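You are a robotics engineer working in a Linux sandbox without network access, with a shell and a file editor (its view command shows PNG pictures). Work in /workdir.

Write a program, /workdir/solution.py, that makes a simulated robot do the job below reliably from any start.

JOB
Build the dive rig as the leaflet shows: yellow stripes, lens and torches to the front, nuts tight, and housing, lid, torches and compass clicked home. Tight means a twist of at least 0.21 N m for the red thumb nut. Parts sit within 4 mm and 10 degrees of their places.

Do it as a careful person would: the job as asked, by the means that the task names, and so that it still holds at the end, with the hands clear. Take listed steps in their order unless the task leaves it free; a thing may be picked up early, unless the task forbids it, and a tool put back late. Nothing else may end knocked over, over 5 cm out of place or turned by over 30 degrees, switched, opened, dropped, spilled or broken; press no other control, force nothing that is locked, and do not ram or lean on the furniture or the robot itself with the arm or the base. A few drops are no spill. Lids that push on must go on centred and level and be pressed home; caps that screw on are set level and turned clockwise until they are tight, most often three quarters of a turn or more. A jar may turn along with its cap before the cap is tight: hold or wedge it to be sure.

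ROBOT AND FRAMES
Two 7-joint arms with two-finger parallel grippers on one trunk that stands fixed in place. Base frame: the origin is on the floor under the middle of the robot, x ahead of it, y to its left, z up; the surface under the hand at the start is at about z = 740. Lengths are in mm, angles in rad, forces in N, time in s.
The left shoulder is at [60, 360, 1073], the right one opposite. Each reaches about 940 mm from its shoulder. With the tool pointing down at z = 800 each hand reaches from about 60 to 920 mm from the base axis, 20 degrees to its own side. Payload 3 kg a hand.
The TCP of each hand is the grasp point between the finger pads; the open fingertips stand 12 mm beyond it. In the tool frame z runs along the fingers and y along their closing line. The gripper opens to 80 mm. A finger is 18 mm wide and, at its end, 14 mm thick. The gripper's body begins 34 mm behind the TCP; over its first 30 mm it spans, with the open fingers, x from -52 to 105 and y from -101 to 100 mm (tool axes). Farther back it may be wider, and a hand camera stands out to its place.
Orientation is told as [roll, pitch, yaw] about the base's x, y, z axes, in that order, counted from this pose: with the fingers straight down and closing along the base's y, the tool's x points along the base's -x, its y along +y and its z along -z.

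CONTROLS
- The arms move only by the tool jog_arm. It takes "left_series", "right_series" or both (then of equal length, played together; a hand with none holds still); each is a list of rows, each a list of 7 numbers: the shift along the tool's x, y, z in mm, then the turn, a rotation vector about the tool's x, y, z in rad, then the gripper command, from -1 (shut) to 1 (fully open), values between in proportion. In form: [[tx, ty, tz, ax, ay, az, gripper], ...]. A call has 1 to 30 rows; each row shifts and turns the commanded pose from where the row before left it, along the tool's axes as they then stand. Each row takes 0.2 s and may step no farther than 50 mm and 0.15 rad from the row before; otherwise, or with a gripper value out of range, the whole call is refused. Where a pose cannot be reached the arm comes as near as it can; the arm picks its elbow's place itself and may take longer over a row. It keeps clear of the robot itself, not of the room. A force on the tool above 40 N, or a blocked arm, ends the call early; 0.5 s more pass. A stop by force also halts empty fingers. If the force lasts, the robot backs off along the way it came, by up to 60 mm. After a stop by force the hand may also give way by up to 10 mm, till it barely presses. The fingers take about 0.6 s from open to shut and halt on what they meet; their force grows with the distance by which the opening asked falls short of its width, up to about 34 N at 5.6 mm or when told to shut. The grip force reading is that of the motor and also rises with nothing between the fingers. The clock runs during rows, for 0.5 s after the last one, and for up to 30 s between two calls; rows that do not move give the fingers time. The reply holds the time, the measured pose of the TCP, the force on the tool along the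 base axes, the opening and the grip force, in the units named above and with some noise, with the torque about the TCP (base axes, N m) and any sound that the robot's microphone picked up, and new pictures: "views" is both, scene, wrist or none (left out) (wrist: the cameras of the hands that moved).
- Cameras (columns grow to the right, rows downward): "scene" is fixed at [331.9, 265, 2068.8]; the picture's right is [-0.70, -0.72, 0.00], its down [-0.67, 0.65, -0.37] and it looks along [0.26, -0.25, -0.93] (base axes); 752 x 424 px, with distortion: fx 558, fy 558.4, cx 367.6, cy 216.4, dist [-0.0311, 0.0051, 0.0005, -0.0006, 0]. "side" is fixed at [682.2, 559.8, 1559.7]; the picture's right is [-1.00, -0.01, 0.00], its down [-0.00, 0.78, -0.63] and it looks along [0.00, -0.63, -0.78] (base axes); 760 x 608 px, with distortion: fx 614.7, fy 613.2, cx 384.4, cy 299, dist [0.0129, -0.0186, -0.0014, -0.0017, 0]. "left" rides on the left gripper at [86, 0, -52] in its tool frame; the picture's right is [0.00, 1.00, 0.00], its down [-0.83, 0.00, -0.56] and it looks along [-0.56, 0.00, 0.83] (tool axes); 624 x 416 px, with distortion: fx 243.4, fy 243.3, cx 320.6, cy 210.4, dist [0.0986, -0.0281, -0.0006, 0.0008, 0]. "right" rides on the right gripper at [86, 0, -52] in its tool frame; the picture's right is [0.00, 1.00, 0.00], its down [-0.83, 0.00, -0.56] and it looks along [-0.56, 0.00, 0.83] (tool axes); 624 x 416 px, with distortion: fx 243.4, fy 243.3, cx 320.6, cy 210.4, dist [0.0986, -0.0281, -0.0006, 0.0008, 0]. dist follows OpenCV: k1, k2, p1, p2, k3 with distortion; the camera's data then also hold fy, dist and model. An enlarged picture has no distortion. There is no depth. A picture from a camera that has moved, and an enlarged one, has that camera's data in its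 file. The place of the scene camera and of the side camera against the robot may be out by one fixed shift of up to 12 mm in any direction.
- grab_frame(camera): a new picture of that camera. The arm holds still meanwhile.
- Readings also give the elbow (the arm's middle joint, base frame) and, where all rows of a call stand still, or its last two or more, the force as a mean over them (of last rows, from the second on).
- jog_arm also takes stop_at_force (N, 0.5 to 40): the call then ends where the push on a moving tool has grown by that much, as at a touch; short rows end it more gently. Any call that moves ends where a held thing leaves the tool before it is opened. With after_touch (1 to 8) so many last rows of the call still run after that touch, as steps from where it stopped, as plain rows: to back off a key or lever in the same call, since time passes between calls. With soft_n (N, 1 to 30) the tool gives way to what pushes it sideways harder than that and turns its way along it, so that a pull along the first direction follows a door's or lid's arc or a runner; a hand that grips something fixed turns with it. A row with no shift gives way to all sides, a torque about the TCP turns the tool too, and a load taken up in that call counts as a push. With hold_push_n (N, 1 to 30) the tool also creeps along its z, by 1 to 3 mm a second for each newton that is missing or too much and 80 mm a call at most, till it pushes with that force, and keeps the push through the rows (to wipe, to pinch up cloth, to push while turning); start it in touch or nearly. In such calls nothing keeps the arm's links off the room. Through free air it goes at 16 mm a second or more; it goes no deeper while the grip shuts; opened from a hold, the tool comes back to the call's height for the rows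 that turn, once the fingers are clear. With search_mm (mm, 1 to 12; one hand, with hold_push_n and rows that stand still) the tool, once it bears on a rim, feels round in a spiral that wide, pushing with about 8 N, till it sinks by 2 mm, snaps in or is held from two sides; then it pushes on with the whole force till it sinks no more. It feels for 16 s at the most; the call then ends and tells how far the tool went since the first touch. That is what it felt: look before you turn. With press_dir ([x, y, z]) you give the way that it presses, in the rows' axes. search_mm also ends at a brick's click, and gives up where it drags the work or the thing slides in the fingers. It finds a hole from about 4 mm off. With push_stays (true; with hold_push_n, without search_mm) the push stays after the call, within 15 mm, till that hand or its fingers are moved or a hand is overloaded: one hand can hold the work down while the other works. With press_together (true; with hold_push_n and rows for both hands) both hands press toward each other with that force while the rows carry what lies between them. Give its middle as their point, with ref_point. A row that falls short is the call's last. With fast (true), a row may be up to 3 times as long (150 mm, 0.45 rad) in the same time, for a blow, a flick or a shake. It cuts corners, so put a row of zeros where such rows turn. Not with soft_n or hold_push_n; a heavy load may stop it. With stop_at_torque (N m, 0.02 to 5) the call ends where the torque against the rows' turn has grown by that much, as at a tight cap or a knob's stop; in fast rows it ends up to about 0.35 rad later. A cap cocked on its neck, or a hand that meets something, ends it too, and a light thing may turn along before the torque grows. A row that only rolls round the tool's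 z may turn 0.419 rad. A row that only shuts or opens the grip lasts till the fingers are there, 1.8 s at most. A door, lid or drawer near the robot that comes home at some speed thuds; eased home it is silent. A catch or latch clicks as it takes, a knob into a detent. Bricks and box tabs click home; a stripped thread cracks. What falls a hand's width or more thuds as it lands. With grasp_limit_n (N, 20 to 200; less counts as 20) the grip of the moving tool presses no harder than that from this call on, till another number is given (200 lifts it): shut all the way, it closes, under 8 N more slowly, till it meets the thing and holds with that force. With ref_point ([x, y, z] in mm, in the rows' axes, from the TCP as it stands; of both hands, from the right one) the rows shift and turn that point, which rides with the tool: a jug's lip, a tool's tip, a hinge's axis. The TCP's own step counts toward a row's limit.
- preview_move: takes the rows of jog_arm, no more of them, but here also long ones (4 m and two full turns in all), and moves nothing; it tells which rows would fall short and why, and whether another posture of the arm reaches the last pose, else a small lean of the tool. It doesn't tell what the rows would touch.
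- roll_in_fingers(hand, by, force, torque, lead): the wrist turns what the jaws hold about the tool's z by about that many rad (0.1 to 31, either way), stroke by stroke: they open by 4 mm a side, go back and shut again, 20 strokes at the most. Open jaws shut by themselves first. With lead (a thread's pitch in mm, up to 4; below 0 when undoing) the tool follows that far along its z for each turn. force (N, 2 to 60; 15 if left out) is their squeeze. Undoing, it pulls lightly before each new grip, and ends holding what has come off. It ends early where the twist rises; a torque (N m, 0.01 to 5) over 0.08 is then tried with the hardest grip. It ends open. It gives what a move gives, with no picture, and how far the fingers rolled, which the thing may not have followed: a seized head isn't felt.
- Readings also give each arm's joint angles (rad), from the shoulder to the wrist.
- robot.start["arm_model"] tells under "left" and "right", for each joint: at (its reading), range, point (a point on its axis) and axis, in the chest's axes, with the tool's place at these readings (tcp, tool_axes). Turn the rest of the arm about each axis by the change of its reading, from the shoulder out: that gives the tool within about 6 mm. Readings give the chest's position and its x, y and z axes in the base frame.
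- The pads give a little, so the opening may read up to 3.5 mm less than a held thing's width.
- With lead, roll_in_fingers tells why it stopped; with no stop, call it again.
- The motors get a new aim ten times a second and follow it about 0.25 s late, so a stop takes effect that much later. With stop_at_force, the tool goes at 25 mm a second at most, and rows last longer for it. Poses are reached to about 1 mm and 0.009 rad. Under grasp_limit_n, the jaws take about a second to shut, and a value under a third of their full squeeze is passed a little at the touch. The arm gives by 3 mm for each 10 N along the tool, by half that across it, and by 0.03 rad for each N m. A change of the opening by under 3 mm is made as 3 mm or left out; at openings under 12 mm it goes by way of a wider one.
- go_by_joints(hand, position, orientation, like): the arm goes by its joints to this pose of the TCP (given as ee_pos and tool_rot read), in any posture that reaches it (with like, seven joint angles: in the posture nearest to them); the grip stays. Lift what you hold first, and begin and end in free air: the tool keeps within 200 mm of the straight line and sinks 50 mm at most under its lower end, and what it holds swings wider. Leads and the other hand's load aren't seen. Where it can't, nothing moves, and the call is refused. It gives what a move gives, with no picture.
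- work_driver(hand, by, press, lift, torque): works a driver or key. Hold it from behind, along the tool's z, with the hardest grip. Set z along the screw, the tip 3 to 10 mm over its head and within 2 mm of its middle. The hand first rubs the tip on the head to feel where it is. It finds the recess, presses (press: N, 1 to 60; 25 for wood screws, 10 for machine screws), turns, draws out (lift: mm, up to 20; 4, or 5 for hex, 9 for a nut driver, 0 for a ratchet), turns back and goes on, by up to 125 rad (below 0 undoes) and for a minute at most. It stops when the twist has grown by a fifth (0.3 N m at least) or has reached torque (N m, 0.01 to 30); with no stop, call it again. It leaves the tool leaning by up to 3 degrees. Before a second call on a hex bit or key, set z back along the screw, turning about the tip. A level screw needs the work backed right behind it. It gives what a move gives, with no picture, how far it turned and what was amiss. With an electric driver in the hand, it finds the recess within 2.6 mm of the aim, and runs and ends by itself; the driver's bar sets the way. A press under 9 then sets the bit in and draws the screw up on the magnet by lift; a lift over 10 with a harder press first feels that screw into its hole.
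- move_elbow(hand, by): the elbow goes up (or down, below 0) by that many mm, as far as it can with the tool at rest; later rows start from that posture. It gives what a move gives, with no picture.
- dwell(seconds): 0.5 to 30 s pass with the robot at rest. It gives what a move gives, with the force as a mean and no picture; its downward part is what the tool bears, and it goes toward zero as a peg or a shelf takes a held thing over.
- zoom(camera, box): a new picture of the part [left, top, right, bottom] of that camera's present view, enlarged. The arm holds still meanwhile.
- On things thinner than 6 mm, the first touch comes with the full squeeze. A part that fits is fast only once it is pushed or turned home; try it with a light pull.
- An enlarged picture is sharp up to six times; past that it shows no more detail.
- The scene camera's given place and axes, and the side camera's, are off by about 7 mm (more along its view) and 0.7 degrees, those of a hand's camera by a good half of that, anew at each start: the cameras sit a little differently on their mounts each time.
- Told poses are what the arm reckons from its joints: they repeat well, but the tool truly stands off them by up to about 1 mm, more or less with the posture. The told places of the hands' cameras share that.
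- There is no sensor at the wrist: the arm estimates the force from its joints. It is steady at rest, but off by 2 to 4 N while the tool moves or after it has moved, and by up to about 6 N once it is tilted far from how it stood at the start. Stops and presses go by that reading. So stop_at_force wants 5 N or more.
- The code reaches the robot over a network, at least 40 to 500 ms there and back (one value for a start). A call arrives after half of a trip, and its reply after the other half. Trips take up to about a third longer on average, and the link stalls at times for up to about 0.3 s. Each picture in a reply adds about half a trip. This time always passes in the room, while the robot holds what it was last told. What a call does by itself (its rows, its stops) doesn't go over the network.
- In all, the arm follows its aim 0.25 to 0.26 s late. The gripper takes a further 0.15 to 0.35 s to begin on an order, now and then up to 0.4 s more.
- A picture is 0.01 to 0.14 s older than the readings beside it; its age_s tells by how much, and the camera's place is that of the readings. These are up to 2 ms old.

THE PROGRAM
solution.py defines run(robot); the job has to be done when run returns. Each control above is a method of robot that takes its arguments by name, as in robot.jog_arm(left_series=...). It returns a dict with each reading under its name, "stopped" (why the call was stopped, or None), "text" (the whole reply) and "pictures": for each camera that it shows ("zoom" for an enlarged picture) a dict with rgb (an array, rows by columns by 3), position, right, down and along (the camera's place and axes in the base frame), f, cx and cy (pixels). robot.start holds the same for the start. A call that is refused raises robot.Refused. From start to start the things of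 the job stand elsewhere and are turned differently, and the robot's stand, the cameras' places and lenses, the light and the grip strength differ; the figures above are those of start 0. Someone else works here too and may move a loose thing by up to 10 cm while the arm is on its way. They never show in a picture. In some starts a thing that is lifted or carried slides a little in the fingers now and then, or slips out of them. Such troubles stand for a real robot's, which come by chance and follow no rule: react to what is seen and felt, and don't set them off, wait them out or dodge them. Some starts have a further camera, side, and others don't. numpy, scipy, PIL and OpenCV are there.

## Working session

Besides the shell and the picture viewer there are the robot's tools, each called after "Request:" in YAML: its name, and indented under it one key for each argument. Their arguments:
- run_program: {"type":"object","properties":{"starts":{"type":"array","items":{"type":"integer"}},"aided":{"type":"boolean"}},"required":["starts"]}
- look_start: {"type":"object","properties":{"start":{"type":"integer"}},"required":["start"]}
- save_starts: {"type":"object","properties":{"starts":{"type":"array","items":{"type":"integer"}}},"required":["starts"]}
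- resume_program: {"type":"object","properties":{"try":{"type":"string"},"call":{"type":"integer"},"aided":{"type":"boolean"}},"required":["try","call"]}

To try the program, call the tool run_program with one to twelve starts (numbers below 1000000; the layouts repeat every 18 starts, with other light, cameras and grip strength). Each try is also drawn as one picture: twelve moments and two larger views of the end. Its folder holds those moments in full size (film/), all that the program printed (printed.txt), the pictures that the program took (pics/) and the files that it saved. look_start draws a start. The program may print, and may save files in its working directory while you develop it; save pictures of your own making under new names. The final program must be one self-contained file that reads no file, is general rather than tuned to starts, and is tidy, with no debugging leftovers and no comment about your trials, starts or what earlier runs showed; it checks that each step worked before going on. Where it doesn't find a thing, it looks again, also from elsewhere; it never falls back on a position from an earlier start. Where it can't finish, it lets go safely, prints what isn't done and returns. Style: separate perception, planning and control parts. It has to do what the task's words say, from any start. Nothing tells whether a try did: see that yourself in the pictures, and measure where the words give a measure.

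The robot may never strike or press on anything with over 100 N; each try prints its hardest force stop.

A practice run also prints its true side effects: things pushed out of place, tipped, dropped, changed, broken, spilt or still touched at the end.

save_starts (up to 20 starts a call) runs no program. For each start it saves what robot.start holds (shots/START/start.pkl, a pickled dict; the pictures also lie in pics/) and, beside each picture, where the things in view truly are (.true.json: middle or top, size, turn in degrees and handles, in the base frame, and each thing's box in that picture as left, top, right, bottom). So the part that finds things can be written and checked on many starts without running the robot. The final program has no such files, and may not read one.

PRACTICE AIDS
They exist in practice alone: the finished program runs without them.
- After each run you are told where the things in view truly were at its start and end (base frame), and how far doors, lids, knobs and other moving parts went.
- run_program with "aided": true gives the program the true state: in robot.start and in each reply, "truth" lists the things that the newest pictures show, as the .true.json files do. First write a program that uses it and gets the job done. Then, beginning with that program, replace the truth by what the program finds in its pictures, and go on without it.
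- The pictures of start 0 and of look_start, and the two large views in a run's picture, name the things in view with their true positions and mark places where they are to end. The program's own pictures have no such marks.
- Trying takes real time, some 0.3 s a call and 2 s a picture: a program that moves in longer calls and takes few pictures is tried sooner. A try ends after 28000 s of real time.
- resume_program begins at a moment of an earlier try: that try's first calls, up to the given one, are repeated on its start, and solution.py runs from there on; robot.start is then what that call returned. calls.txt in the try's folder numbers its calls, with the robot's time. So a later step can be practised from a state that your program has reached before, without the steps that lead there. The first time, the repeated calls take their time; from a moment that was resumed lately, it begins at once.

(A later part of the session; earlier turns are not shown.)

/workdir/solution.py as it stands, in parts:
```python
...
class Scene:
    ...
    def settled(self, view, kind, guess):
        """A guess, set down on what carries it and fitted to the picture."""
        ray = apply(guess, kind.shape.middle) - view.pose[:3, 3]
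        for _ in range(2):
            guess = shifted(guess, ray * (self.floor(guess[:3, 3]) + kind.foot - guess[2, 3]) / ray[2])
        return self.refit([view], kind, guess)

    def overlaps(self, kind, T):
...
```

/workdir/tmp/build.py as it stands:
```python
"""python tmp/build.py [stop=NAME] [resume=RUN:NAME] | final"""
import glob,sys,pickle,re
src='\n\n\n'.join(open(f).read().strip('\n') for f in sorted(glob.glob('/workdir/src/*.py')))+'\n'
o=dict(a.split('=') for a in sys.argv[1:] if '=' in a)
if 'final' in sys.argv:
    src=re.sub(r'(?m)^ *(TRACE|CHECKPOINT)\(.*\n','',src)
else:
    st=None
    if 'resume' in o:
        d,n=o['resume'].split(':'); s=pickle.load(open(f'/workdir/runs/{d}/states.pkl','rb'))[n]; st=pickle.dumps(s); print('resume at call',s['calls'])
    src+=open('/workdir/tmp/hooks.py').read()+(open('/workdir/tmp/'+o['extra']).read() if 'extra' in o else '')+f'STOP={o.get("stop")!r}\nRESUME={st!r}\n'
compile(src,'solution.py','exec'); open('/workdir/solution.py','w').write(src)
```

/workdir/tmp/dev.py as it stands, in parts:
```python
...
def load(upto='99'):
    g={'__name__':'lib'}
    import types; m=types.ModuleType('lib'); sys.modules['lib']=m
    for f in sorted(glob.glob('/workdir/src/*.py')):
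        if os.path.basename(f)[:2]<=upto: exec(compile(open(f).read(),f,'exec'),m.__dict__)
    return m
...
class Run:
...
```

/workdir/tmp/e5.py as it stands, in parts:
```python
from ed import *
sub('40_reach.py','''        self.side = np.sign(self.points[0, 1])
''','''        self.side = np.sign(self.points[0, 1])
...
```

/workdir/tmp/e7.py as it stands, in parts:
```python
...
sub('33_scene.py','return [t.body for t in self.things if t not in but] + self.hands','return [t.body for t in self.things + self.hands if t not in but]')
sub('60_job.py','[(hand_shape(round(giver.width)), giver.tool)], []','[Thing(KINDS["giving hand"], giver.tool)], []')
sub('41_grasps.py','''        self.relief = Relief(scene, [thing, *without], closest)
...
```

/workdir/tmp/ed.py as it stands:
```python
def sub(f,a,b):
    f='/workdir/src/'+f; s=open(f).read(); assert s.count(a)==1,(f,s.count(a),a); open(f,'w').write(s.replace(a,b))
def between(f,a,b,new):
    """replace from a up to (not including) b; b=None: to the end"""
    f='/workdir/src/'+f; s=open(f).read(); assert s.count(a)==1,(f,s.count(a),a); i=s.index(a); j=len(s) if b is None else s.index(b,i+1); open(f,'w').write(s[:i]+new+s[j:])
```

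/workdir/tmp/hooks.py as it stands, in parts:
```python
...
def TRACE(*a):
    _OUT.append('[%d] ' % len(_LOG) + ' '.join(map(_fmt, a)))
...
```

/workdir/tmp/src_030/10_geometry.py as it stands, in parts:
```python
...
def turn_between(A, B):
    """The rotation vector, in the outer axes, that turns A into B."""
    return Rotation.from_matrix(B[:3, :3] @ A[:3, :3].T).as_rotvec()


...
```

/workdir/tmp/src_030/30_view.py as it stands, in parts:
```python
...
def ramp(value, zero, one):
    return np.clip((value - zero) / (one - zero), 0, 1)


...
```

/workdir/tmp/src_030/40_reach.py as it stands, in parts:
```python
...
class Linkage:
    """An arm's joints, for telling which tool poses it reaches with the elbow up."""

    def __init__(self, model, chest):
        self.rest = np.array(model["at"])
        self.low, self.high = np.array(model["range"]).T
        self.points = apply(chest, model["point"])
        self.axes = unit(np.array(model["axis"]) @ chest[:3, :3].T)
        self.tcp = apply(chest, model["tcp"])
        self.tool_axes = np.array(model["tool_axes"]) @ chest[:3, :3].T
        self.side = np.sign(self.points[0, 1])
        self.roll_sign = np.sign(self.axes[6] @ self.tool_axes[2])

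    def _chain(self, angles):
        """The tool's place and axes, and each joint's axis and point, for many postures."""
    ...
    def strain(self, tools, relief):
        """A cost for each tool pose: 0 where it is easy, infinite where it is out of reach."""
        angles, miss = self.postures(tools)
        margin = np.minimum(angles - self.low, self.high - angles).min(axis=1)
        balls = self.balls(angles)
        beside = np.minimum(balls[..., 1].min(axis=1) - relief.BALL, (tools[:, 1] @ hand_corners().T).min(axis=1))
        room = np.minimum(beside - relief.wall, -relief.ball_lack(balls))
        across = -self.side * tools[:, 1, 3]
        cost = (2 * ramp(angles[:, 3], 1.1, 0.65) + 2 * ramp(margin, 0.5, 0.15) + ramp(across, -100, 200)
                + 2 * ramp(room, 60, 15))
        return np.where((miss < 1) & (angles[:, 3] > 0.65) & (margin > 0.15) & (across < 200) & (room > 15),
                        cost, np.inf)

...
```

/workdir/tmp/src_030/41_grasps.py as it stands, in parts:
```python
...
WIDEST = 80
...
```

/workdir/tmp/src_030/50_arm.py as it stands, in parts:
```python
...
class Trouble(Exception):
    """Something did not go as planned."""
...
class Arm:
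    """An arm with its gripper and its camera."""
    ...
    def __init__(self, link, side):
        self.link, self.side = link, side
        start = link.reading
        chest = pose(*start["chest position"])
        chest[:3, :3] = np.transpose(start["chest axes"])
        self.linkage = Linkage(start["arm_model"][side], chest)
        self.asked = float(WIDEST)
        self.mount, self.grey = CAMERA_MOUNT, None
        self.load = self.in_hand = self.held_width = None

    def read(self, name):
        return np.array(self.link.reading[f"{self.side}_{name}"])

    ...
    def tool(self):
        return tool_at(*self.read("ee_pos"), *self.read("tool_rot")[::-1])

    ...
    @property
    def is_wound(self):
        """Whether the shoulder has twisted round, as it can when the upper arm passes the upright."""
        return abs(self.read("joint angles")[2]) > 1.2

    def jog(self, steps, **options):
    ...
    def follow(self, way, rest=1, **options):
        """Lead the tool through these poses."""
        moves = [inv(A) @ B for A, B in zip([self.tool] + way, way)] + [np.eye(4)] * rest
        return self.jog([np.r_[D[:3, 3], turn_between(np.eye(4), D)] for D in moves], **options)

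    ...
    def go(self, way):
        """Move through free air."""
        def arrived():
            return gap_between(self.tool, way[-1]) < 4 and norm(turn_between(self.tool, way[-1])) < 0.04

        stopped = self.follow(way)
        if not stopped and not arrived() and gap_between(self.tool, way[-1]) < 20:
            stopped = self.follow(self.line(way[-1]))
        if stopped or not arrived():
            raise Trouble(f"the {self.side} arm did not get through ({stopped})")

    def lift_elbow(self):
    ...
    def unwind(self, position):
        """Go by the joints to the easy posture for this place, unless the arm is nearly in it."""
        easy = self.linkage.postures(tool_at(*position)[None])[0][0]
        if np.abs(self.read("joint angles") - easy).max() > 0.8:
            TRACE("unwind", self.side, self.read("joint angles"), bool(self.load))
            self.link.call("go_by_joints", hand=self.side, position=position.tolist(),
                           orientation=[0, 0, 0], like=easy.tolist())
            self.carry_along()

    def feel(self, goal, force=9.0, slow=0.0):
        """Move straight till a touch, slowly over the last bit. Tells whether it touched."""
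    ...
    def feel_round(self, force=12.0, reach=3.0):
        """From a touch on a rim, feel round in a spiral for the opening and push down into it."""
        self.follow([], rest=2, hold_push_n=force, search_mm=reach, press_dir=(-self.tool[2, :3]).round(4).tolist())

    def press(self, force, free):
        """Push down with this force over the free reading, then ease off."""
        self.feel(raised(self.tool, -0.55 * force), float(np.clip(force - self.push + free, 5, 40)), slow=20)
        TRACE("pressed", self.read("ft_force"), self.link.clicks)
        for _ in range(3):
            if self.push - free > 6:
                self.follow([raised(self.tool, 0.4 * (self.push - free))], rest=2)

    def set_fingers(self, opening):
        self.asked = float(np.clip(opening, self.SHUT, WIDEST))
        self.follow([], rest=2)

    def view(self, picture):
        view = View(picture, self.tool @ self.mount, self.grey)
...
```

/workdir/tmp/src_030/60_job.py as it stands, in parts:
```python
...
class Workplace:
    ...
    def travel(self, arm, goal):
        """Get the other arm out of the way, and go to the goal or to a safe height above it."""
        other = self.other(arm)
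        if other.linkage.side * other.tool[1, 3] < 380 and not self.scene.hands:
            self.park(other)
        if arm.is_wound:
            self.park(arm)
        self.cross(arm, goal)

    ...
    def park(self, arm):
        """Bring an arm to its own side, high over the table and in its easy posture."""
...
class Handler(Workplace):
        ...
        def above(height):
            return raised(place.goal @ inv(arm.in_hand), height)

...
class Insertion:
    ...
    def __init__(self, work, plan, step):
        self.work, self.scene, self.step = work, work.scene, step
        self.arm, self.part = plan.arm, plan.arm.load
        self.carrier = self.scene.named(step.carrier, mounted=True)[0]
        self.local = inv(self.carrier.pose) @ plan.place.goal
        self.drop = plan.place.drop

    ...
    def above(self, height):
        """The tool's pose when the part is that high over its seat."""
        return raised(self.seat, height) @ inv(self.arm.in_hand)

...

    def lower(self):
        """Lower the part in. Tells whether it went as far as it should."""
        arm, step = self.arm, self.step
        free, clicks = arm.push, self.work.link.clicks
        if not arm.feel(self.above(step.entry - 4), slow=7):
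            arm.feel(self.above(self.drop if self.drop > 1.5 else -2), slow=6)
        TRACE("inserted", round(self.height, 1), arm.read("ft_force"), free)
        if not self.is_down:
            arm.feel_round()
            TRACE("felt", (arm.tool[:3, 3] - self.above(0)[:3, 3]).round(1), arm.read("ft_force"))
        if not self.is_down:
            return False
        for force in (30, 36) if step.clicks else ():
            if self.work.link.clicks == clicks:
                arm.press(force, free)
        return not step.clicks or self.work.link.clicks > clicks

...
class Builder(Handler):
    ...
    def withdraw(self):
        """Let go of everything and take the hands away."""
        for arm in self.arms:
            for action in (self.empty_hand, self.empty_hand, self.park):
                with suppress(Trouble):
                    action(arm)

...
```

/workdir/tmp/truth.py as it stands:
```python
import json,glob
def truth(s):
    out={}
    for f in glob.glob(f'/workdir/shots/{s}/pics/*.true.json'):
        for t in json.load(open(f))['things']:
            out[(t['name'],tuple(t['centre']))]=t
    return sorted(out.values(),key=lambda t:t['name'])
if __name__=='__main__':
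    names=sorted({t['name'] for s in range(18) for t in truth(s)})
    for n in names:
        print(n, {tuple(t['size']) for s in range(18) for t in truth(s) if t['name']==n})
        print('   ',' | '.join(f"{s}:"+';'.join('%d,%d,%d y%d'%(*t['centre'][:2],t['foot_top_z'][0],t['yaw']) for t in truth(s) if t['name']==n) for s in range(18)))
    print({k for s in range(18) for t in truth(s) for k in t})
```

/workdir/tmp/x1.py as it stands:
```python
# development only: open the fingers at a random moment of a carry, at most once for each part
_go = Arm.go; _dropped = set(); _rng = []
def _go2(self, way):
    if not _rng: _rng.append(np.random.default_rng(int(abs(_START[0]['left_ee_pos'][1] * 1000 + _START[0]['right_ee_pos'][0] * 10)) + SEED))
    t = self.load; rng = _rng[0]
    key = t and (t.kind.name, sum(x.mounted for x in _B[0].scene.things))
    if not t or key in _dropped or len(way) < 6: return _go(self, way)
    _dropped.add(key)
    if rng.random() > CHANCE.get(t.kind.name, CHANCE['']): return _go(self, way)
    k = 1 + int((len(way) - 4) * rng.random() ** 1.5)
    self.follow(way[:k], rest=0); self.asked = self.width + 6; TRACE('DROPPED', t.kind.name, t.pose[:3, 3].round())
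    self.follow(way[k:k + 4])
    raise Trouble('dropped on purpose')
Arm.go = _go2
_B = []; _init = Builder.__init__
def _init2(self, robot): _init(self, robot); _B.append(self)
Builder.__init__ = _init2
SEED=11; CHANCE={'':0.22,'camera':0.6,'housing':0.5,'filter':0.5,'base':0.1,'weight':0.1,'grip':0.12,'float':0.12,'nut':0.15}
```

```bash
cd /workdir/tmp; cat t19.py | head -30; python - <<'E'
from ed import *
sub('60_job.py','''        self.local = inv(self.carrier.pose) @ plan.place.goal
''','''        self.local = min(step.seat @ self.part.kind.headings,
                         key=lambda T: norm(turn_between(self.carrier.pose @ T, plan.place.goal)))
''')
between('60_job.py','    def lower(self):','        if not self.is_down:\n            return False','''    def descend(self):
        """Go down to a touch, or as far as the hand can follow the part."""
        if not self.arm.feel(self.above(min(self.height, self.step.entry) - 4), slow=7):
            self.arm.feel(self.above(self.drop if self.drop > 1.5 else -2), slow=6)

    def lower(self):
        """Lower the part in; a firm push takes it over a chamfer. Tells whether it went as far as it should."""
        arm, step = self.arm, self.step
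        free, clicks = arm.push, self.work.link.clicks
        self.descend()
        TRACE("inserted", round(self.height, 1), arm.read("ft_force"), free)
        if not self.is_down:
            arm.press(18, free)
            TRACE("pushed", (arm.tool[:3, 3] - self.above(0)[:3, 3]).round(1), arm.read("ft_force"))
        if not self.is_down:
            self.descend()
        if not self.is_down:
            arm.feel_round()
            TRACE("felt", (arm.tool[:3, 3] - self.above(0)[:3, 3]).round(1), arm.read("ft_force"))
''')
sub('60_job.py','''        if arm.is_wound:
            self.park(arm)''','''        if arm.is_cramped:
            self.park(arm)''')
sub('60_job.py','''        if arm.is_wound:
            arm.follow''','''        if arm.is_cramped:
            arm.follow''')
sub('60_job.py','for action in (self.empty_hand, self.empty_hand, self.park):','for action in [self.empty_hand] * 3 + [self.park] * 2:')
sub('50_arm.py','''    def is_wound(self):
        """Whether the shoulder has twisted round, as it can when the upper arm passes the upright."""
        return abs(self.read("joint angles")[2]) > 1.2
''','''    def is_cramped(self):
        """Whether the arm has fallen short of a pose, or its shoulder has twisted round."""
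        return self.fell_short or abs(self.read("joint angles")[2]) > 1.2
''')
sub('50_arm.py','''        self.load = self.in_hand = self.held_width = None
''','''        self.load = self.in_hand = self.held_width = None
        self.fell_short = False
''')
sub('50_arm.py','''        if stopped or not arrived():
            raise Trouble(f"the {self.side} arm did not get through ({stopped})")
''','''        if stopped:
            raise Trouble(f"the {self.side} arm did not get through ({stopped})")
        if not arrived():
            self.fell_short = True
            self.linkage.shunned.append(way[-1])
            raise Trouble(f"the {self.side} arm fell short of where it was to go")
''')
sub('50_arm.py','''        if np.abs(self.read("joint angles") - easy).max() > 0.8:
''','''        if self.is_cramped or np.abs(self.read("joint angles") - easy).max() > 0.8:
            self.fell_short = False
''')
sub('40_reach.py','''        self.roll_sign = np.sign(self.axes[6] @ self.tool_axes[2])
''','''        self.roll_sign = np.sign(self.axes[6] @ self.tool_axes[2])
        self.shunned = []
''')
sub('40_reach.py','''    """An arm's joints, for telling which tool poses it reaches with the elbow up."""''','''    """An arm's joints, for telling which tool poses it reaches with the elbow up.

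    shunned lists the poses that the arm has failed to reach all the same.
    """''')
sub('40_reach.py','''                + 2 * ramp(room, 60, 15))
''','''                + 2 * ramp(room, 60, 15) + 1.5 * ramp(angles[:, 5], 0.3, 0.05))
        for T in self.shunned:
            alike = (tools[:, :3, :3] * T[:3, :3]).sum(axis=(1, 2)) > 1 + 2 * np.cos(0.45)
            cost += 8 * (alike & (norm(tools[:, :2, 3] - T[:2, 3], axis=1) < 70))
''')
E
```

```text
from dev import *
import time,types
st=pickle.load(open('/workdir/shots/0/start.pkl','rb'))
chest=np.eye(4); chest[:3,:3]=np.array(st['chest axes']).T; chest[:3,3]=st['chest position']
arms=[types.SimpleNamespace(side=h,linkage=Linkage(st['arm_model'][h],chest)) for h in ('left','right')]
def scene_of(s):
    F,Tn=pickle.load(open(f'/workdir/tmp/scene{s}.pkl','rb')); sc=Scene(); sc.fixtures=[Thing(KINDS[n],T) for n,T in F]
    sc.things=[Thing(KINDS[n],T) for n,T in Tn if n in('compass','bar')]
    sc.things+=[Thing(KINDS[n],T) for n,T in true_poses(s) if n!='bar' or not sc.named('bar')]
    return sc
def scene_run(run,name):
    S=pickle.load(open(glob.glob(f'/workdir/runs/{run}')[0]+'/states.pkl','rb'))[name]; sc=Scene()
    sc.fixtures=[Thing(KINDS[n],T) for n,T in S['fix']]; sc.things=[Thing(KINDS[n],T,m) for n,T,m in S['things']]; return sc
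def sp(T): return np.sign(T[2,0])*tilt(T)
def show(name,p,goals=None):
    if not p: return name[:4]+' NONE'
    a=p.thing.pose@p.pick.turn@p.grasp.tool; b=p.place.goal@p.grasp.tool
    return '%s %s c%.1f w%.0f %.2f>%.2f'%(name[:4],p.arm.side[0],p.cost,p.grasp.width,sp(a),sp(b))+(' d%.0f'%p.place.drop if p.place.drop else '')+(' g%.2f'%lean(p.place.goal@inv(p.place.rest)) if lean(p.place.goal@inv(p.place.rest))>.01 else '')+(' T' if p.place.rest[2,3]<741 or abs(p.place.rest[1,3])>200 else '')
if __name__=='__main__':
  for s in sys.argv[1:]:
    sc=scene_of(int(s)) if s.isdigit() else scene_run(s,'base'); t0=time.time(); base=sc.named('base')[0]; out=[]
    goal=sc.bench; p=Planner(sc,arms,base).route(Goals(goal[None],goal[None],0,.63)); out.append(show('base',p)); base.pose=goal; base.mounted=True
    for step in STEPS:
        goal=sc.named(step.carrier,True)[0].pose@step.seat
        g=step.goals(goal); p=next_transfer(sc,arms,sc.named(step.part),g)
        while p and not g.has(p.place.rest): out.append(show(p.thing.kind.name,p)); p.thing.pose=p.place.rest; p=next_transfer(sc,arms,sc.named(step.part),g)
        t=p.thing if p else sc.named(step.part)[0]; out.append(show(step.part,p)); t.pose=goal; t.mounted=True
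    print(s,'%.0fs'%(time.time()-t0),' | '.join(out))
```

```bash
cd /workdir/tmp; head -8 dev.py; R="023_start2[0]* 023_start21* 023_start23* 023_start24* 023_start25* 023_start28* 023_start30* 023_start31* 024_start22* 024_start26* 024_start27* 024_start29* 024_start32* 024_start33* 026_start18* 026_start19* 026_start34* 026_start35*"; set -f; (timeout 550 python t19.py $R > new19.txt 2>&1 &) ; set +f; mkdir -p old; sed 's#/workdir/src/#/workdir/tmp/src_030/#' dev.py > old/dev.py; cp t19.py old/; set -f; cd old; timeout 550 python t19.py $R > ../old19.txt 2>&1; cd ..; set +f; sleep 15; python - <<'E'
for a,b in zip(open('old19.txt'),open('new19.txt')):
    A,B=a.strip().split(' | '),b.strip().split(' | '); n=A[0].split()[0]; A[0]=' '.join(A[0].split()[2:]); B[0]=' '.join(B[0].split()[2:])
    print(n,len(A),len(B),[(x,y) for x,y in zip(A,B) if x!=y])
E
```

```text
import glob,pickle,sys,json,os
def load(upto='99'):
    g={'__name__':'lib'}
    import types; m=types.ModuleType('lib'); sys.modules['lib']=m
    for f in sorted(glob.glob('/workdir/src/*.py')):
        if os.path.basename(f)[:2]<=upto: exec(compile(open(f).read(),f,'exec'),m.__dict__)
    return m
lib=load()
```

```bash
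cd /workdir/tmp; pgrep -fa t19; wc -l old19.txt new19.txt; tail -n 3 old19.txt new19.txt | cut -c1-300
```

```text
11920 timeout 550 python t19.py 023_start2[0]* 023_start21* 023_start23* 023_start24* 023_start25* 023_start28* 023_start30* 023_start31* 024_start22* 024_start26* 024_start27* 024_start29* 024_start32* 024_start33* 026_start18* 026_start19* 026_start34* 026_start35*
  6 old19.txt
  0 new19.txt
  6 total
==> old19.txt <==
  File "/workdir/tmp/old/dev.py", line 51, in <module>
    from truth import truth
ModuleNotFoundError: No module named 'truth'

==> new19.txt <==
```

```bash
cd /workdir/tmp; R="023_start2[0]* 023_start21* 023_start23* 023_start24* 023_start25* 023_start28* 023_start30* 023_start31* 024_start22* 024_start26* 024_start27* 024_start29* 024_start32* 024_start33* 026_start18* 026_start19* 026_start34* 026_start35*"; set -f; PYTHONPATH=/workdir/tmp timeout 550 python old/t19.py $R > old19.txt 2>&1; set +f; sleep 10; python - <<'E'
for a,b in zip(open('old19.txt'),open('new19.txt')):
    A,B=a.strip().split(' | '),b.strip().split(' | '); n=A[0].split()[0]; A[0]=' '.join(A[0].split()[2:]); B[0]=' '.join(B[0].split()[2:])
    print(n,len(A),len(B),[(x,y) for x,y in zip(A,B) if x!=y])
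E
```

```text
(no output)
```

```bash
cd /workdir/tmp; pgrep -fc t19.py; wc -l old19.txt new19.txt; cut -c1-300 old19.txt | tail -n 3; uptime
```

```text
2
 11 old19.txt
  0 new19.txt
 11 total
  File "/workdir/tmp/src_030/00_head.py", line 14, in <module>
    import cv2
ModuleNotFoundError: No module named 'cv2'
 13:25:17 up 19:46,  0 users,  load average: 0.70, 0.24, 0.07
```

```bash
cd /workdir/tmp; pkill -f t19.py; R="023_start20* 023_start21* 023_start23* 023_start24* 023_start25* 023_start28* 023_start30* 023_start31* 024_start22* 024_start26* 024_start27* 024_start29* 024_start32* 024_start33* 026_start18* 026_start19* 026_start34* 026_start35*"; cp truth.py old/; set -f; export OMP_NUM_THREADS=1 OPENBLAS_NUM_THREADS=1; timeout 560 python -u t19.py $R > new19.txt 2>&1 & timeout 560 python -u old/t19.py $R > old19.txt 2>&1; wait; set +f; python - <<'E'
for a,b in zip(open('old19.txt'),open('new19.txt')):
    A,B=a.strip().split(' | '),b.strip().split(' | '); n=A[0].split()[0]; A[0]=' '.join(A[0].split()[2:]); B[0]=' '.join(B[0].split()[2:])
    print(n,len(A),len(B),[(x,y) for x,y in zip(A,B) if x!=y])
E
```

```text
023_start20* 18 18 [('base l c5.7 w48 0.24>0.24 T', 'base r c5.7 w48 0.24>0.24 T'), ('grip l c1.2 w29 -0.42>-0.42 T', 'grip l c1.3 w29 -0.42>-0.42 T')]
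023_start21* 17 17 [('base r c5.6 w48 0.24>0.24 T', 'base l c5.8 w48 0.24>0.24 T'), ('hous l c4.9 w38 0.37>0.37', 'hous l c5.3 w38 0.37>0.37'), ('weig l c4.0 w46 0.00>0.00 d78', 'weig l c4.6 w46 0.00>0.00 d78')]
023_start23* 18 18 []
023_start24* 19 19 [('torc r c0.6 w30 0.00>0.00 T', 'torc r c0.7 w30 0.21>0.21 T'), ('torc r c0.6 w30 0.00>0.00', 'torc r c0.7 w30 0.10>0.10')]
023_start25* 17 17 [('base l c5.5 w48 0.24>0.24 T', 'base l c5.6 w48 0.24>0.24 T'), ('came l c3.2 w26 0.31>0.31 d15', 'came l c3.5 w26 0.37>0.37 d16'), ('weig l c5.1 w46 0.00>0.00 d78', 'weig l c5.6 w46 0.10>0.10 d77')]
023_start28* 17 17 [('hous l c4.3 w38 0.37>0.37', 'hous l c4.6 w38 0.37>0.37'), ('weig l c4.3 w46 0.00>0.00 d78', 'weig l c4.8 w46 0.10>0.10 d77')]
023_start30* 19 19 [('came l c5.9 w64 0.24>0.24 T', 'came l c6.0 w64 0.24>0.24 T'), ('came l c3.2 w26 0.31>0.31 d15', 'came l c3.3 w26 0.31>0.31 d15'), ('weig l c4.0 w46 0.00>0.00 d78', 'weig l c4.1 w46 0.00>0.00 d78')]
023_start31* 18 18 [('base l c5.7 w48 0.24>0.24 T', 'base r c5.7 w48 0.24>0.24 T'), ('came l c3.2 w26 0.31>0.31 d15', 'came l c3.3 w26 0.37>0.37 d16'), ('weig l c4.0 w46 0.00>0.00 d78', 'weig l c4.1 w46 0.00>0.00 d78')]
024_start22* 20 19 [('base l c5.7 w48 0.24>0.24 T', 'base l c5.8 w48 0.24>0.24 T'), ('grip l c1.2 w29 0.42>0.42 T', 'grip l c1.3 w29 0.42>0.42 T'), ('weig l c4.3 w46 0.00>0.00 d78', 'weig l c4.8 w46 0.10>0.10 d77'), ('bar r c11.3 w36 0.34>0.00 T', 'bar r c13.4 w8 0.29>0.63'), ('bar r c2.5 w36 0.00>0.00', 'nut r c1.2 w30 0.00>0.00'), ('nut r c1.2 w30 0.00>0.00', 'comp r c1.2 w30 0.00>0.00'), ('comp r c1.2 w30 0.00>0.00', 'floa r c0.5 w36 0.00>0.00'), ('floa r c0.5 w36 0.00>0.00', 'floa r c0.4 w36 0.00>0.00'), ('floa r c0.4 w36 0.00>0.00', 'torc r c1.0 w30 0.00>0.00'), ('torc r c1.0 w30 0.00>0.00', 'torc r c0.5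 w30 0.10>0.10')]
024_start26* 18 18 [('weig l c4.3 w46 0.00>0.00 d78', 'weig l c4.8 w46 -0.10>-0.10 d77')]
024_start27* 17 17 [('base l c5.6 w48 0.24>0.24 T', 'base r c5.7 w48 0.24>0.24 T'), ('weig l c4.0 w46 0.00>0.00 d78', 'weig l c4.5 w46 -0.10>-0.10 d77')]
024_start29* 17 17 [('torc r c0.8 w30 -0.31>-0.31', 'torc r c0.8 w30 -0.24>-0.24')]
024_start32* 18 18 [('grip l c1.2 w29 -0.42>-0.42 T', 'grip l c1.3 w29 -0.42>-0.42 T'), ('hous l c4.0 w38 0.37>0.37', 'hous l c4.3 w38 0.37>0.37'), ('came l c3.9 w26 0.37>0.37 d13', 'came l c4.0 w26 0.31>0.31 d15'), ('lid l c6.2 w38 0.37>0.37', 'lid l c7.7 w38 0.37>0.37'), ('weig l c5.1 w46 0.00>0.00 d78', 'weig l c5.3 w46 0.21>0.21 d77')]
```

```bash
cd /workdir/tmp; python - <<'E'
from ed import *
sub('40_reach.py',' + 1.5 * ramp(angles[:, 5], 0.3, 0.05))',')')
E
cat > x_short.py <<'E'
# development only: now and then pretend that an arm has fallen short at the end of a move
_go3 = Arm.go; _rng3 = []
def _go4(self, way):
    if not _rng3: _rng3.append(np.random.default_rng(int(abs(_START[0]['left_ee_pos'][1] * 1000)) + 5))
    _go3(self, way)
    if len(way) > 8 and _rng3[0].random() < (0.12 if self.load else 0.02):
        self.fell_short = True; self.linkage.shunned.append(way[-1]); TRACE('PRETEND', self.side, self.load and self.load.kind.name)
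        raise Trouble('fell short on purpose')
Arm.go = _go4
E
cd ..; python tmp/build.py extra=x_short.py; cp -r src tmp/src_036; sed -n '/def strain(/,/np.inf)/p' src/40_reach.py
```

```text
    def strain(self, tools, relief):
        """A cost for each tool pose: 0 where it is easy, infinite where it is out of reach."""
        angles, miss = self.postures(tools)
        margin = np.minimum(angles - self.low, self.high - angles).min(axis=1)
        balls = self.balls(angles)
        beside = np.minimum(balls[..., 1].min(axis=1) - relief.BALL, (tools[:, 1] @ hand_corners().T).min(axis=1))
        room = np.minimum(beside - relief.wall, -relief.ball_lack(balls))
        across = -self.side * tools[:, 1, 3]
        cost = (2 * ramp(angles[:, 3], 1.1, 0.65) + 2 * ramp(margin, 0.5, 0.15) + ramp(across, -100, 200)
                + 2 * ramp(room, 60, 15))
        for T in self.shunned:
            alike = (tools[:, :3, :3] * T[:3, :3]).sum(axis=(1, 2)) > 1 + 2 * np.cos(0.45)
            cost += 8 * (alike & (norm(tools[:, :2, 3] - T[:2, 3], axis=1) < 70))
        return np.where((miss < 1) & (angles[:, 3] > 0.65) & (margin > 0.15) & (across < 200) & (room > 15),
                        cost, np.inf)
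```

Request:
run_program:
  starts: [50,57,22,38]

```text
start 50: the program ran to its end; ended at 1324 s after 741 calls; force stops 0; side effects: none; picture: runs/036_start50/film.png
truly, at the start (base frame, mm): blue rig base middle [675.0, -34.0, 805.0], turned -93.0 degrees; steel trim weight middle [773.0, 169.0, 750.0], turned -90.0 degrees; black hand grip middle [777.0, 291.0, 786.0], turned -90.0 degrees; steel trim weight middle [702.0, 149.0, 750.0], turned 153.0 degrees; black hand grip middle [635.0, 239.0, 786.0], turned -5.0 degrees; white rig camera middle [755.0, 73.0, 762.0], turned -88.0 degrees; orange slide filter middle [585.0, 173.0, 766.0], turned -90.0 degrees; blue top bar middle [669.0, -451.0, 769.0], turned -178.0 degrees; yellow float middle [782.0, -192.0, 762.0], turned 68.0 degrees; yellow float middle [707.0, -366.0, 766.0], turned -3.0 degrees; open-top rig housing middle [698.0, 285.0, 763.0], turned -90.0 degrees; teal housing lid middle [587.0, 297.0, 752.0], turned 12.0 degrees; red thumb nut middle [623.0, -264.0, 752.0], turned -88.0 degrees; red thumb nut middle [625.0, -332.0, 752.0], turned -88.0 degrees; black dive torch middle [769.0, -266.0, 779.0], turned -88.0 degrees; black dive torch middle [771.0, -334.0, 779.0], turned -88.0 degrees
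truly, at the end (base frame, mm): blue rig base middle [420.0, 1.0, 805.0], turned -89.0 degrees; steel trim weight middle [421.0, -91.0, 758.0], turned 45.0 degrees; black hand grip middle [421.0, -90.0, 806.0], turned 90.0 degrees; steel trim weight middle [418.0, 93.0, 758.0], turned 0.0 degrees; black hand grip middle [419.0, 92.0, 806.0], turned -4.0 degrees; white rig camera middle [423.0, 2.0, 778.0], turned -91.0 degrees; orange slide filter middle [400.0, 1.0, 785.0], turned 91.0 degrees; blue top bar middle [419.0, 1.0, 865.0], turned -89.0 degrees; yellow float middle [419.0, -44.0, 878.0], turned -157.0 degrees; yellow float middle [419.0, 47.0, 878.0], turned -2.0 degrees; open-top rig housing middle [419.0, 1.0, 771.0], turned -89.0 degrees; teal housing lid middle [424.0, 1.0, 798.0], turned -90.0 degrees; red thumb nut middle [420.0, -91.0, 864.0], turned 145.0 degrees; red thumb nut middle [419.0, 93.0, 864.0], turned -137.0 degrees; black dive torch middle [418.0, 135.0, 879.0], turned -89.0 degrees; black dive torch middle [421.0, -133.0, 879.0], turned -90.0 degrees
Trying again: fell short on purpose.
Trying again: fell short on purpose.
Trying again: the left arm did not get through (stopped in row 18 (left hand): the held thing left the tool; the commanded pose is now the measured one).
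Trying again: fell short on purpose.
Trying again: the grip has slipped out of the fingers.
not done []
calls 741 t 1324.4 cpu 187

start 57: the program ran to its end; ended at 1422 s after 754 calls; force stops 0; side effects: none; picture: runs/036_start57/film.png
truly, at the start (base frame, mm): blue rig base middle [631.0, -19.0, 805.0], turned -4.0 degrees; steel trim weight middle [629.0, 190.0, 750.0], turned -115.0 degrees; black hand grip middle [608.0, 114.0, 782.0], turned 145.0 degrees; steel trim weight middle [775.0, 187.0, 750.0], turned -20.0 degrees; black hand grip middle [757.0, 269.0, 786.0], turned -156.0 degrees; white rig camera middle [626.0, 294.0, 766.0], turned -89.0 degrees; orange slide filter middle [577.0, 182.0, 766.0], turned -89.0 degrees; blue top bar middle [673.0, -407.0, 771.0], turned 0.0 degrees; yellow float middle [567.0, -178.0, 762.0], turned -144.0 degrees; yellow float middle [691.0, -325.0, 766.0], turned -90.0 degrees; open-top rig housing middle [689.0, 295.0, 763.0], turned -89.0 degrees; teal housing lid middle [564.0, 293.0, 752.0], turned -89.0 degrees; red thumb nut middle [623.0, -257.0, 752.0], turned -90.0 degrees; red thumb nut middle [637.0, -339.0, 752.0], turned 105.0 degrees; black dive torch middle [769.0, -263.0, 779.0], turned -90.0 degrees; black dive torch middle [769.0, -331.0, 779.0], turned -90.0 degrees
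truly, at the end (base frame, mm): blue rig base middle [411.0, 4.0, 805.0], turned -91.0 degrees; steel trim weight middle [414.0, 96.0, 758.0], turned 34.0 degrees; black hand grip middle [413.0, 95.0, 806.0], turned 143.0 degrees; steel trim weight middle [410.0, -88.0, 758.0], turned -166.0 degrees; black hand grip middle [410.0, -89.0, 806.0], turned -157.0 degrees; white rig camera middle [416.0, 3.0, 778.0], turned -91.0 degrees; orange slide filter middle [392.0, 4.0, 785.0], turned -91.0 degrees; blue top bar middle [412.0, 4.0, 865.0], turned -91.0 degrees; yellow float middle [411.0, -43.0, 878.0], turned -176.0 degrees; yellow float middle [413.0, 50.0, 878.0], turned -136.0 degrees; open-top rig housing middle [411.0, 4.0, 771.0], turned -91.0 degrees; teal housing lid middle [415.0, 4.0, 798.0], turned -92.0 degrees; red thumb nut middle [409.0, -88.0, 864.0], turned -158.0 degrees; red thumb nut middle [414.0, 96.0, 864.0], turned 97.0 degrees; black dive torch middle [409.0, -130.0, 879.0], turned -91.0 degrees; black dive torch middle [415.0, 138.0, 879.0], turned -91.0 degrees
Trying again: fell short on purpose.
Trying again: fell short on purpose.
Trying again: fell short on purpose.
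Trying again: fell short on purpose.
Trying again: fell short on purpose.
Trying again: fell short on purpose.
Trying again: fell short on purpose.
Trying again: fell short on purpose.
not done []
calls 754 t 1422.2 cpu 136

start 22: the program ran to its end; ended at 1616 s after 861 calls; force stops 0; side effects: none; picture: runs/036_start22/film.png
truly, at the start (base frame, mm): blue rig base middle [625.0, -5.0, 805.0], turned 51.0 degrees; steel trim weight middle [771.0, 222.0, 750.0], turned -92.0 degrees; black hand grip middle [760.0, 343.0, 786.0], turned 22.0 degrees; steel trim weight middle [705.0, 225.0, 750.0], turned -92.0 degrees; black hand grip middle [649.0, 232.0, 786.0], turned 35.0 degrees; white rig camera middle [763.0, 133.0, 762.0], turned -93.0 degrees; orange slide filter middle [583.0, 233.0, 766.0], turned -92.0 degrees; blue top bar middle [626.0, -407.0, 767.0], turned -1.0 degrees; yellow float middle [798.0, -137.0, 762.0], turned -136.0 degrees; yellow float middle [686.0, -250.0, 766.0], turned -171.0 degrees; open-top rig housing middle [700.0, 341.0, 763.0], turned -92.0 degrees; teal housing lid middle [575.0, 345.0, 752.0], turned -92.0 degrees; red thumb nut middle [623.0, -205.0, 752.0], turned 14.0 degrees; red thumb nut middle [622.0, -283.0, 752.0], turned -88.0 degrees; black dive torch middle [766.0, -216.0, 779.0], turned -88.0 degrees; black dive torch middle [768.0, -284.0, 779.0], turned -88.0 degrees
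truly, at the end (base frame, mm): blue rig base middle [419.0, 2.0, 805.0], turned -90.0 degrees; steel trim weight middle [418.0, -91.0, 758.0], turned -47.0 degrees; black hand grip middle [420.0, 93.0, 806.0], turned -158.0 degrees; steel trim weight middle [420.0, 94.0, 758.0], turned 43.0 degrees; black hand grip middle [418.0, -90.0, 806.0], turned 95.0 degrees; white rig camera middle [423.0, 2.0, 778.0], turned -92.0 degrees; orange slide filter middle [400.0, 2.0, 785.0], turned 90.0 degrees; blue top bar middle [420.0, 2.0, 865.0], turned -90.0 degrees; yellow float middle [420.0, -44.0, 878.0], turned -167.0 degrees; yellow float middle [420.0, 48.0, 878.0], turned -172.0 degrees; open-top rig housing middle [418.0, 2.0, 771.0], turned -90.0 degrees; teal housing lid middle [423.0, 2.0, 798.0], turned 90.0 degrees; red thumb nut middle [418.0, -90.0, 864.0], turned -68.0 degrees; red thumb nut middle [420.0, 94.0, 864.0], turned -80.0 degrees; black dive torch middle [419.0, -132.0, 879.0], turned -90.0 degrees; black dive torch middle [421.0, 136.0, 879.0], turned -91.0 degrees
Trying again: fell short on purpose.
Trying again: fell short on purpose.
Trying again: fell short on purpose.
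Trying again: fell short on purpose.
Trying again: fell short on purpose.
Trying again: fell short on purpose.
not done []
calls 861 t 1615.6 cpu 238

start 38: the program ran to its end; ended at 1729 s after 827 calls; force stops 1, the hardest at 40 N; side effects: none; picture: runs/036_start38/film.png
truly, at the start (base frame, mm): blue rig base middle [643.0, -13.0, 805.0], turned -135.0 degrees; steel trim weight middle [773.0, 219.0, 750.0], turned -90.0 degrees; black hand grip middle [800.0, 334.0, 786.0], turned -51.0 degrees; steel trim weight middle [684.0, 205.0, 750.0], turned -67.0 degrees; black hand grip middle [681.0, 136.0, 782.0], turned -9.0 degrees; white rig camera middle [641.0, 344.0, 766.0], turned 92.0 degrees; orange slide filter middle [585.0, 223.0, 766.0], turned -90.0 degrees; blue top bar middle [653.0, -399.0, 768.0], turned -9.0 degrees; yellow float middle [691.0, -207.0, 766.0], turned -90.0 degrees; yellow float middle [691.0, -275.0, 766.0], turned -90.0 degrees; open-top rig housing middle [698.0, 335.0, 763.0], turned -90.0 degrees; teal housing lid middle [573.0, 335.0, 752.0], turned -90.0 degrees; red thumb nut middle [623.0, -207.0, 752.0], turned -90.0 degrees; red thumb nut middle [623.0, -275.0, 752.0], turned -90.0 degrees; black dive torch middle [769.0, -213.0, 779.0], turned -90.0 degrees; black dive torch middle [769.0, -281.0, 779.0], turned -90.0 degrees
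truly, at the end (base frame, mm): blue rig base middle [421.0, 1.0, 805.0], turned -90.0 degrees; steel trim weight middle [421.0, -91.0, 758.0], turned -151.0 degrees; black hand grip middle [421.0, 92.0, 806.0], turned -171.0 degrees; steel trim weight middle [421.0, 92.0, 758.0], turned 8.0 degrees; black hand grip middle [421.0, -91.0, 806.0], turned 22.0 degrees; white rig camera middle [424.0, 1.0, 778.0], turned -90.0 degrees; orange slide filter middle [401.0, 0.0, 785.0], turned -90.0 degrees; blue top bar middle [421.0, 2.0, 865.0], turned -90.0 degrees; yellow float middle [422.0, 48.0, 878.0], turned -44.0 degrees; yellow float middle [422.0, -44.0, 878.0], turned -89.0 degrees; open-top rig housing middle [420.0, 1.0, 771.0], turned -90.0 degrees; teal housing lid middle [425.0, 1.0, 798.0], turned 90.0 degrees; red thumb nut middle [420.0, 93.0, 864.0], turned -23.0 degrees; red thumb nut middle [421.0, -91.0, 864.0], turned 160.0 degrees; black dive torch middle [421.0, -132.0, 879.0], turned -90.0 degrees; black dive torch middle [421.0, 136.0, 879.0], turned -90.0 degrees
Trying again: fell short on purpose.
Trying again: fell short on purpose.
Trying again: fell short on purpose.
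Trying again: fell short on purpose.
Trying again: fell short on purpose.
Trying again: fell short on purpose.
Trying again: fell short on purpose.
Trying again: fell short on purpose.
Trying again: fell short on purpose.
Trying again: fell short on purpose.
Trying again: fell short on purpose.
Trying again: fell short on purpose.
not done []
calls 827 t 1728.6 cpu 248
```

```bash
cd /workdir; for d in runs/036*; do echo $d; grep -h "unwind\|go_by_joints\|pushed\|felt" $d/trace.txt | sed 's/\[ *\([-0-9. ]*\)\] \(True\|False\)/\2/' | cut -c1-120 | tr '\n' ';'; echo; done; grep -n -i "40 N\|overload\|above 40\|force.*40" runs/036_start38/trace.txt | cut -c1-300 | head
```

```text
runs/036_start22
[58] unwind left True;[62] unwind left True;[162] unwind left False;[587] unwind right False;[606] pushed [0.2 0.2 1.2] [-0.7 -3.2  4.9];[670] unwind right True;[725] unwind right True;
runs/036_start38
[39] unwind left True;[43] unwind left True;[47] unwind left True;[68] unwind left True;[88] unwind left True;[155] unwind left False;[174] unwind left True;[288] unwind left True;[332] unwind left True;[408] unwind right True;[457] unwind right True;[485] pushed [-0.4 -0.2 13.4] [-1.  -2.1  1.6];[487] felt [-0.6 -1.   7.6] [-0.5 -1.   1.5];[783] unwind right False;
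runs/036_start50
[38] unwind right True;[42] unwind right True;[179] pushed [ 0.3  0.8 14.8] [0.  0.7 0.1];[291] unwind left True;[292]    ! go_by_joints 615.20 stopped (left hand): the held thing left the tool; the commanded pose is now the measured;
runs/036_start57
[128] unwind left True;[138] unwind left False;[163] unwind left True;[457] pushed [-0.5 -0.4  7.5] [-2.  -4.  -0.8];[583] unwind right True;[603] unwind right True;[607] unwind right True;[611] unwind right True;[631] unwind right True;
57:[74]    ! jog_arm 171.80 stopped in row 1 (left hand): the force on the tool passed its limit at 40 N (the readings are from after the  | 
```

```bash
cd /workdir; sed -n '44,62p' runs/036_start38/trace.txt | grep -v "suspect\|confirm" | cut -c1-260; cd tmp; python - <<'E'
from dev import *
np.set_printoptions(precision=2,suppress=True,linewidth=200)
R=Run('036_start38')
for n in range(66,78):
    name,k,r=R.log[n]
    if 'left_ee_pos' not in r: continue
    rows=np.array(k.get('left_series',[[0]*7])); print(n+1,name,len(rows),rows[:,:3].sum(0).round(1),k.get('stop_at_force'),r['left_ee_pos'],r['left_tool_rot'],r['left_ft_force'],r['left_width'],(r['stopped'] or '')[:45])
E
```

```text
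[55] plan base True 6.10 0.00 w 48
[59] take base left [420.79 239.76 766.79  -2.09   0.21  -0.12] 64 [-11.9 -49.1]
[64] gripped 47.80 [ 0.2  0.3 -0.5]
[66] PRETEND left base
[66] TROUBLE fell short on purpose
[66] ===== T66 t=153.8 cpu 26
[68] unwind left [ 0.344  0.037  0.51   2.03  -0.185  1.264 -0.642] True
[71] held base #144 e0.70 c0.84 n625 in0.7 x=-0.027,-0.044,-0.094,-0.004,0,-0.004 @420.0,248.9,772.9 y-89.7 l0.01
[73]    ! jog_arm 170.60 stopped in row 9 (left hand): the force on the tool changed by as much as was asked; the commanded pose now li | 
[73] set down [-0.3 -0.1  0.5] -5.00
[74]    ! jog_arm 171.80 stopped in row 1 (left hand): the force on the tool passed its limit at 40 N (the readings are from after the  | 
[76] plan base True 14.00 0.00 w 48
[79] take base left [425.44 239.21 766.9   -1.57   0.24  -0.  ] 64 [-12.1 -45.6]
67 jog_arm 2 [0. 0. 0.] None [425.3, -10.3, 792.9] [0.003, 0.237, -1.569] [1.4, -0.6, -5.6] 47.8 
68 jog_arm 10 [  62.7    0.8 -259.6] None [425.5, -11.2, 1060.2] [0.003, 0.239, -1.567] [0.7, -0.5, -5.5] 47.8 
69 go_by_joints 1 [0 0 0] None [421.0, 399.6, 1059.6] [0.003, -0.003, 0.0] [-1.0, 0.3, -7.0] 47.8 
70 jog_arm 17 [-122.2 -119.4  241.1] None [424.0, 238.6, 799.2] [-0.002, 0.235, -1.569] [0.7, -1.8, -5.7] 47.8 
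72 jog_arm 4 [-4.6  1.8 23. ] 9.0 [426.0, 240.0, 775.5] [-0.005, 0.242, -1.574] [0.2, -1.3, -5.4] 47.8 
73 jog_arm 9 [-3.5 -0.2 12.2] 9.0 [425.4, 239.4, 766.3] [-0.005, 0.242, -1.574] [-0.1, -0.8, -5.0] 47.8 stopped in row 9 (left hand): the force on th
74 jog_arm 2 [0. 0. 0.] None [425.5, 239.1, 766.4] [-0.007, 0.242, -1.574] [0.7, -0.3, 0.3] 48.1 stopped in row 1 (left hand): the force on th
75 jog_arm 6 [ 16.8  -0.5 -68. ] None [425.2, 239.3, 836.5] [-0.007, 0.242, -1.574] [1.2, -0.6, -0.3] 56.2 
77 jog_arm 3 [ 1.3  0.1 -5.9] None [425.8, 239.5, 842.1] [0.002, 0.241, -1.573] [-0.3, -1.8, 0.3] 56.2 
78 jog_arm 2 [0. 0. 0.] None [425.8, 239.4, 842.1] [0.002, 0.241, -1.573] [-0.3, -1.9, 0.2] 80.1 
```

```bash
cd /workdir/tmp; python - <<'E'
from ed import *
sub('50_arm.py','''        self.asked = float(np.clip(opening, self.SHUT, WIDEST))
        self.follow([], rest=2)
''','''        self.asked = float(np.clip(opening, self.SHUT, WIDEST))
        if self.follow([], rest=2) and self.follow([], rest=2):
            raise Trouble(f"the {self.side} fingers are held up")
''')
E
grep -h "! jog_arm" ../runs/02[3-8]*/trace.txt ../runs/03*/trace.txt | sed 's/.*stopped in row [0-9]* ([a-z]* hand): //' | cut -c1-50 | grep -v "^\[" | sort | uniq -c | sort -rn | head; python - <<'E'
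from dev import *
import collections
c=collections.Counter()
for d in sorted(glob.glob('/workdir/runs/02[3468]_*')+glob.glob('/workdir/runs/03[16]_*')):
    if not os.path.exists(d+'/log.pkl'): continue
    st,log,_=pickle.load(open(d+'/log.pkl','rb'))
    for n,k,r in log:
        rows=np.array(k.get('left_series') or k.get('right_series') or [[1]*7])
        if n=='jog_arm' and not rows[:,:6].any() and 'search_mm' not in k: c[(r['stopped'] or '')[29:80]]+=1
print(c)
E
```

```text
    477 the force on the tool changed by as much as was as
    226 the torque grew by the amount asked; the commanded
     25 the held thing left the tool; the commanded pose i
     14 it sank and bears again, or is held from two sides
     10 the arm was blocked (forearm on something outside)
      1 the force on the tool passed its limit at 42 N (th
      1 the force on the tool passed its limit at 40 N (th
Counter({'': 5261, ' the force on the tool passed its limit at 40 N (th': 1})
```

```bash
cd /workdir/tmp; python - <<'E'
from ed import *
sub('50_arm.py','''        if self.follow([], rest=2) and self.follow([], rest=2):
            raise Trouble(f"the {self.side} fingers are held up")
''','''        for _ in range(2):
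            if not self.follow([], rest=2):
                break
''')
E
(cat x_fuzz.py; echo "SEED=23; CHANCE={'':0.25,'camera':0.3,'housing':0.3,'filter':0.3,'base':0.15,'weight':0.12,'grip':0.15,'float':0.15,'nut':0.3,'bar':0.4,'torch':0.25,'compass':0.4}") > x1.py; cd ..; python tmp/build.py final; cp solution.py tmp/final_037.py; python tmp/build.py extra=x1.py; cp -r src tmp/src_037
```

```text
(no output)
```

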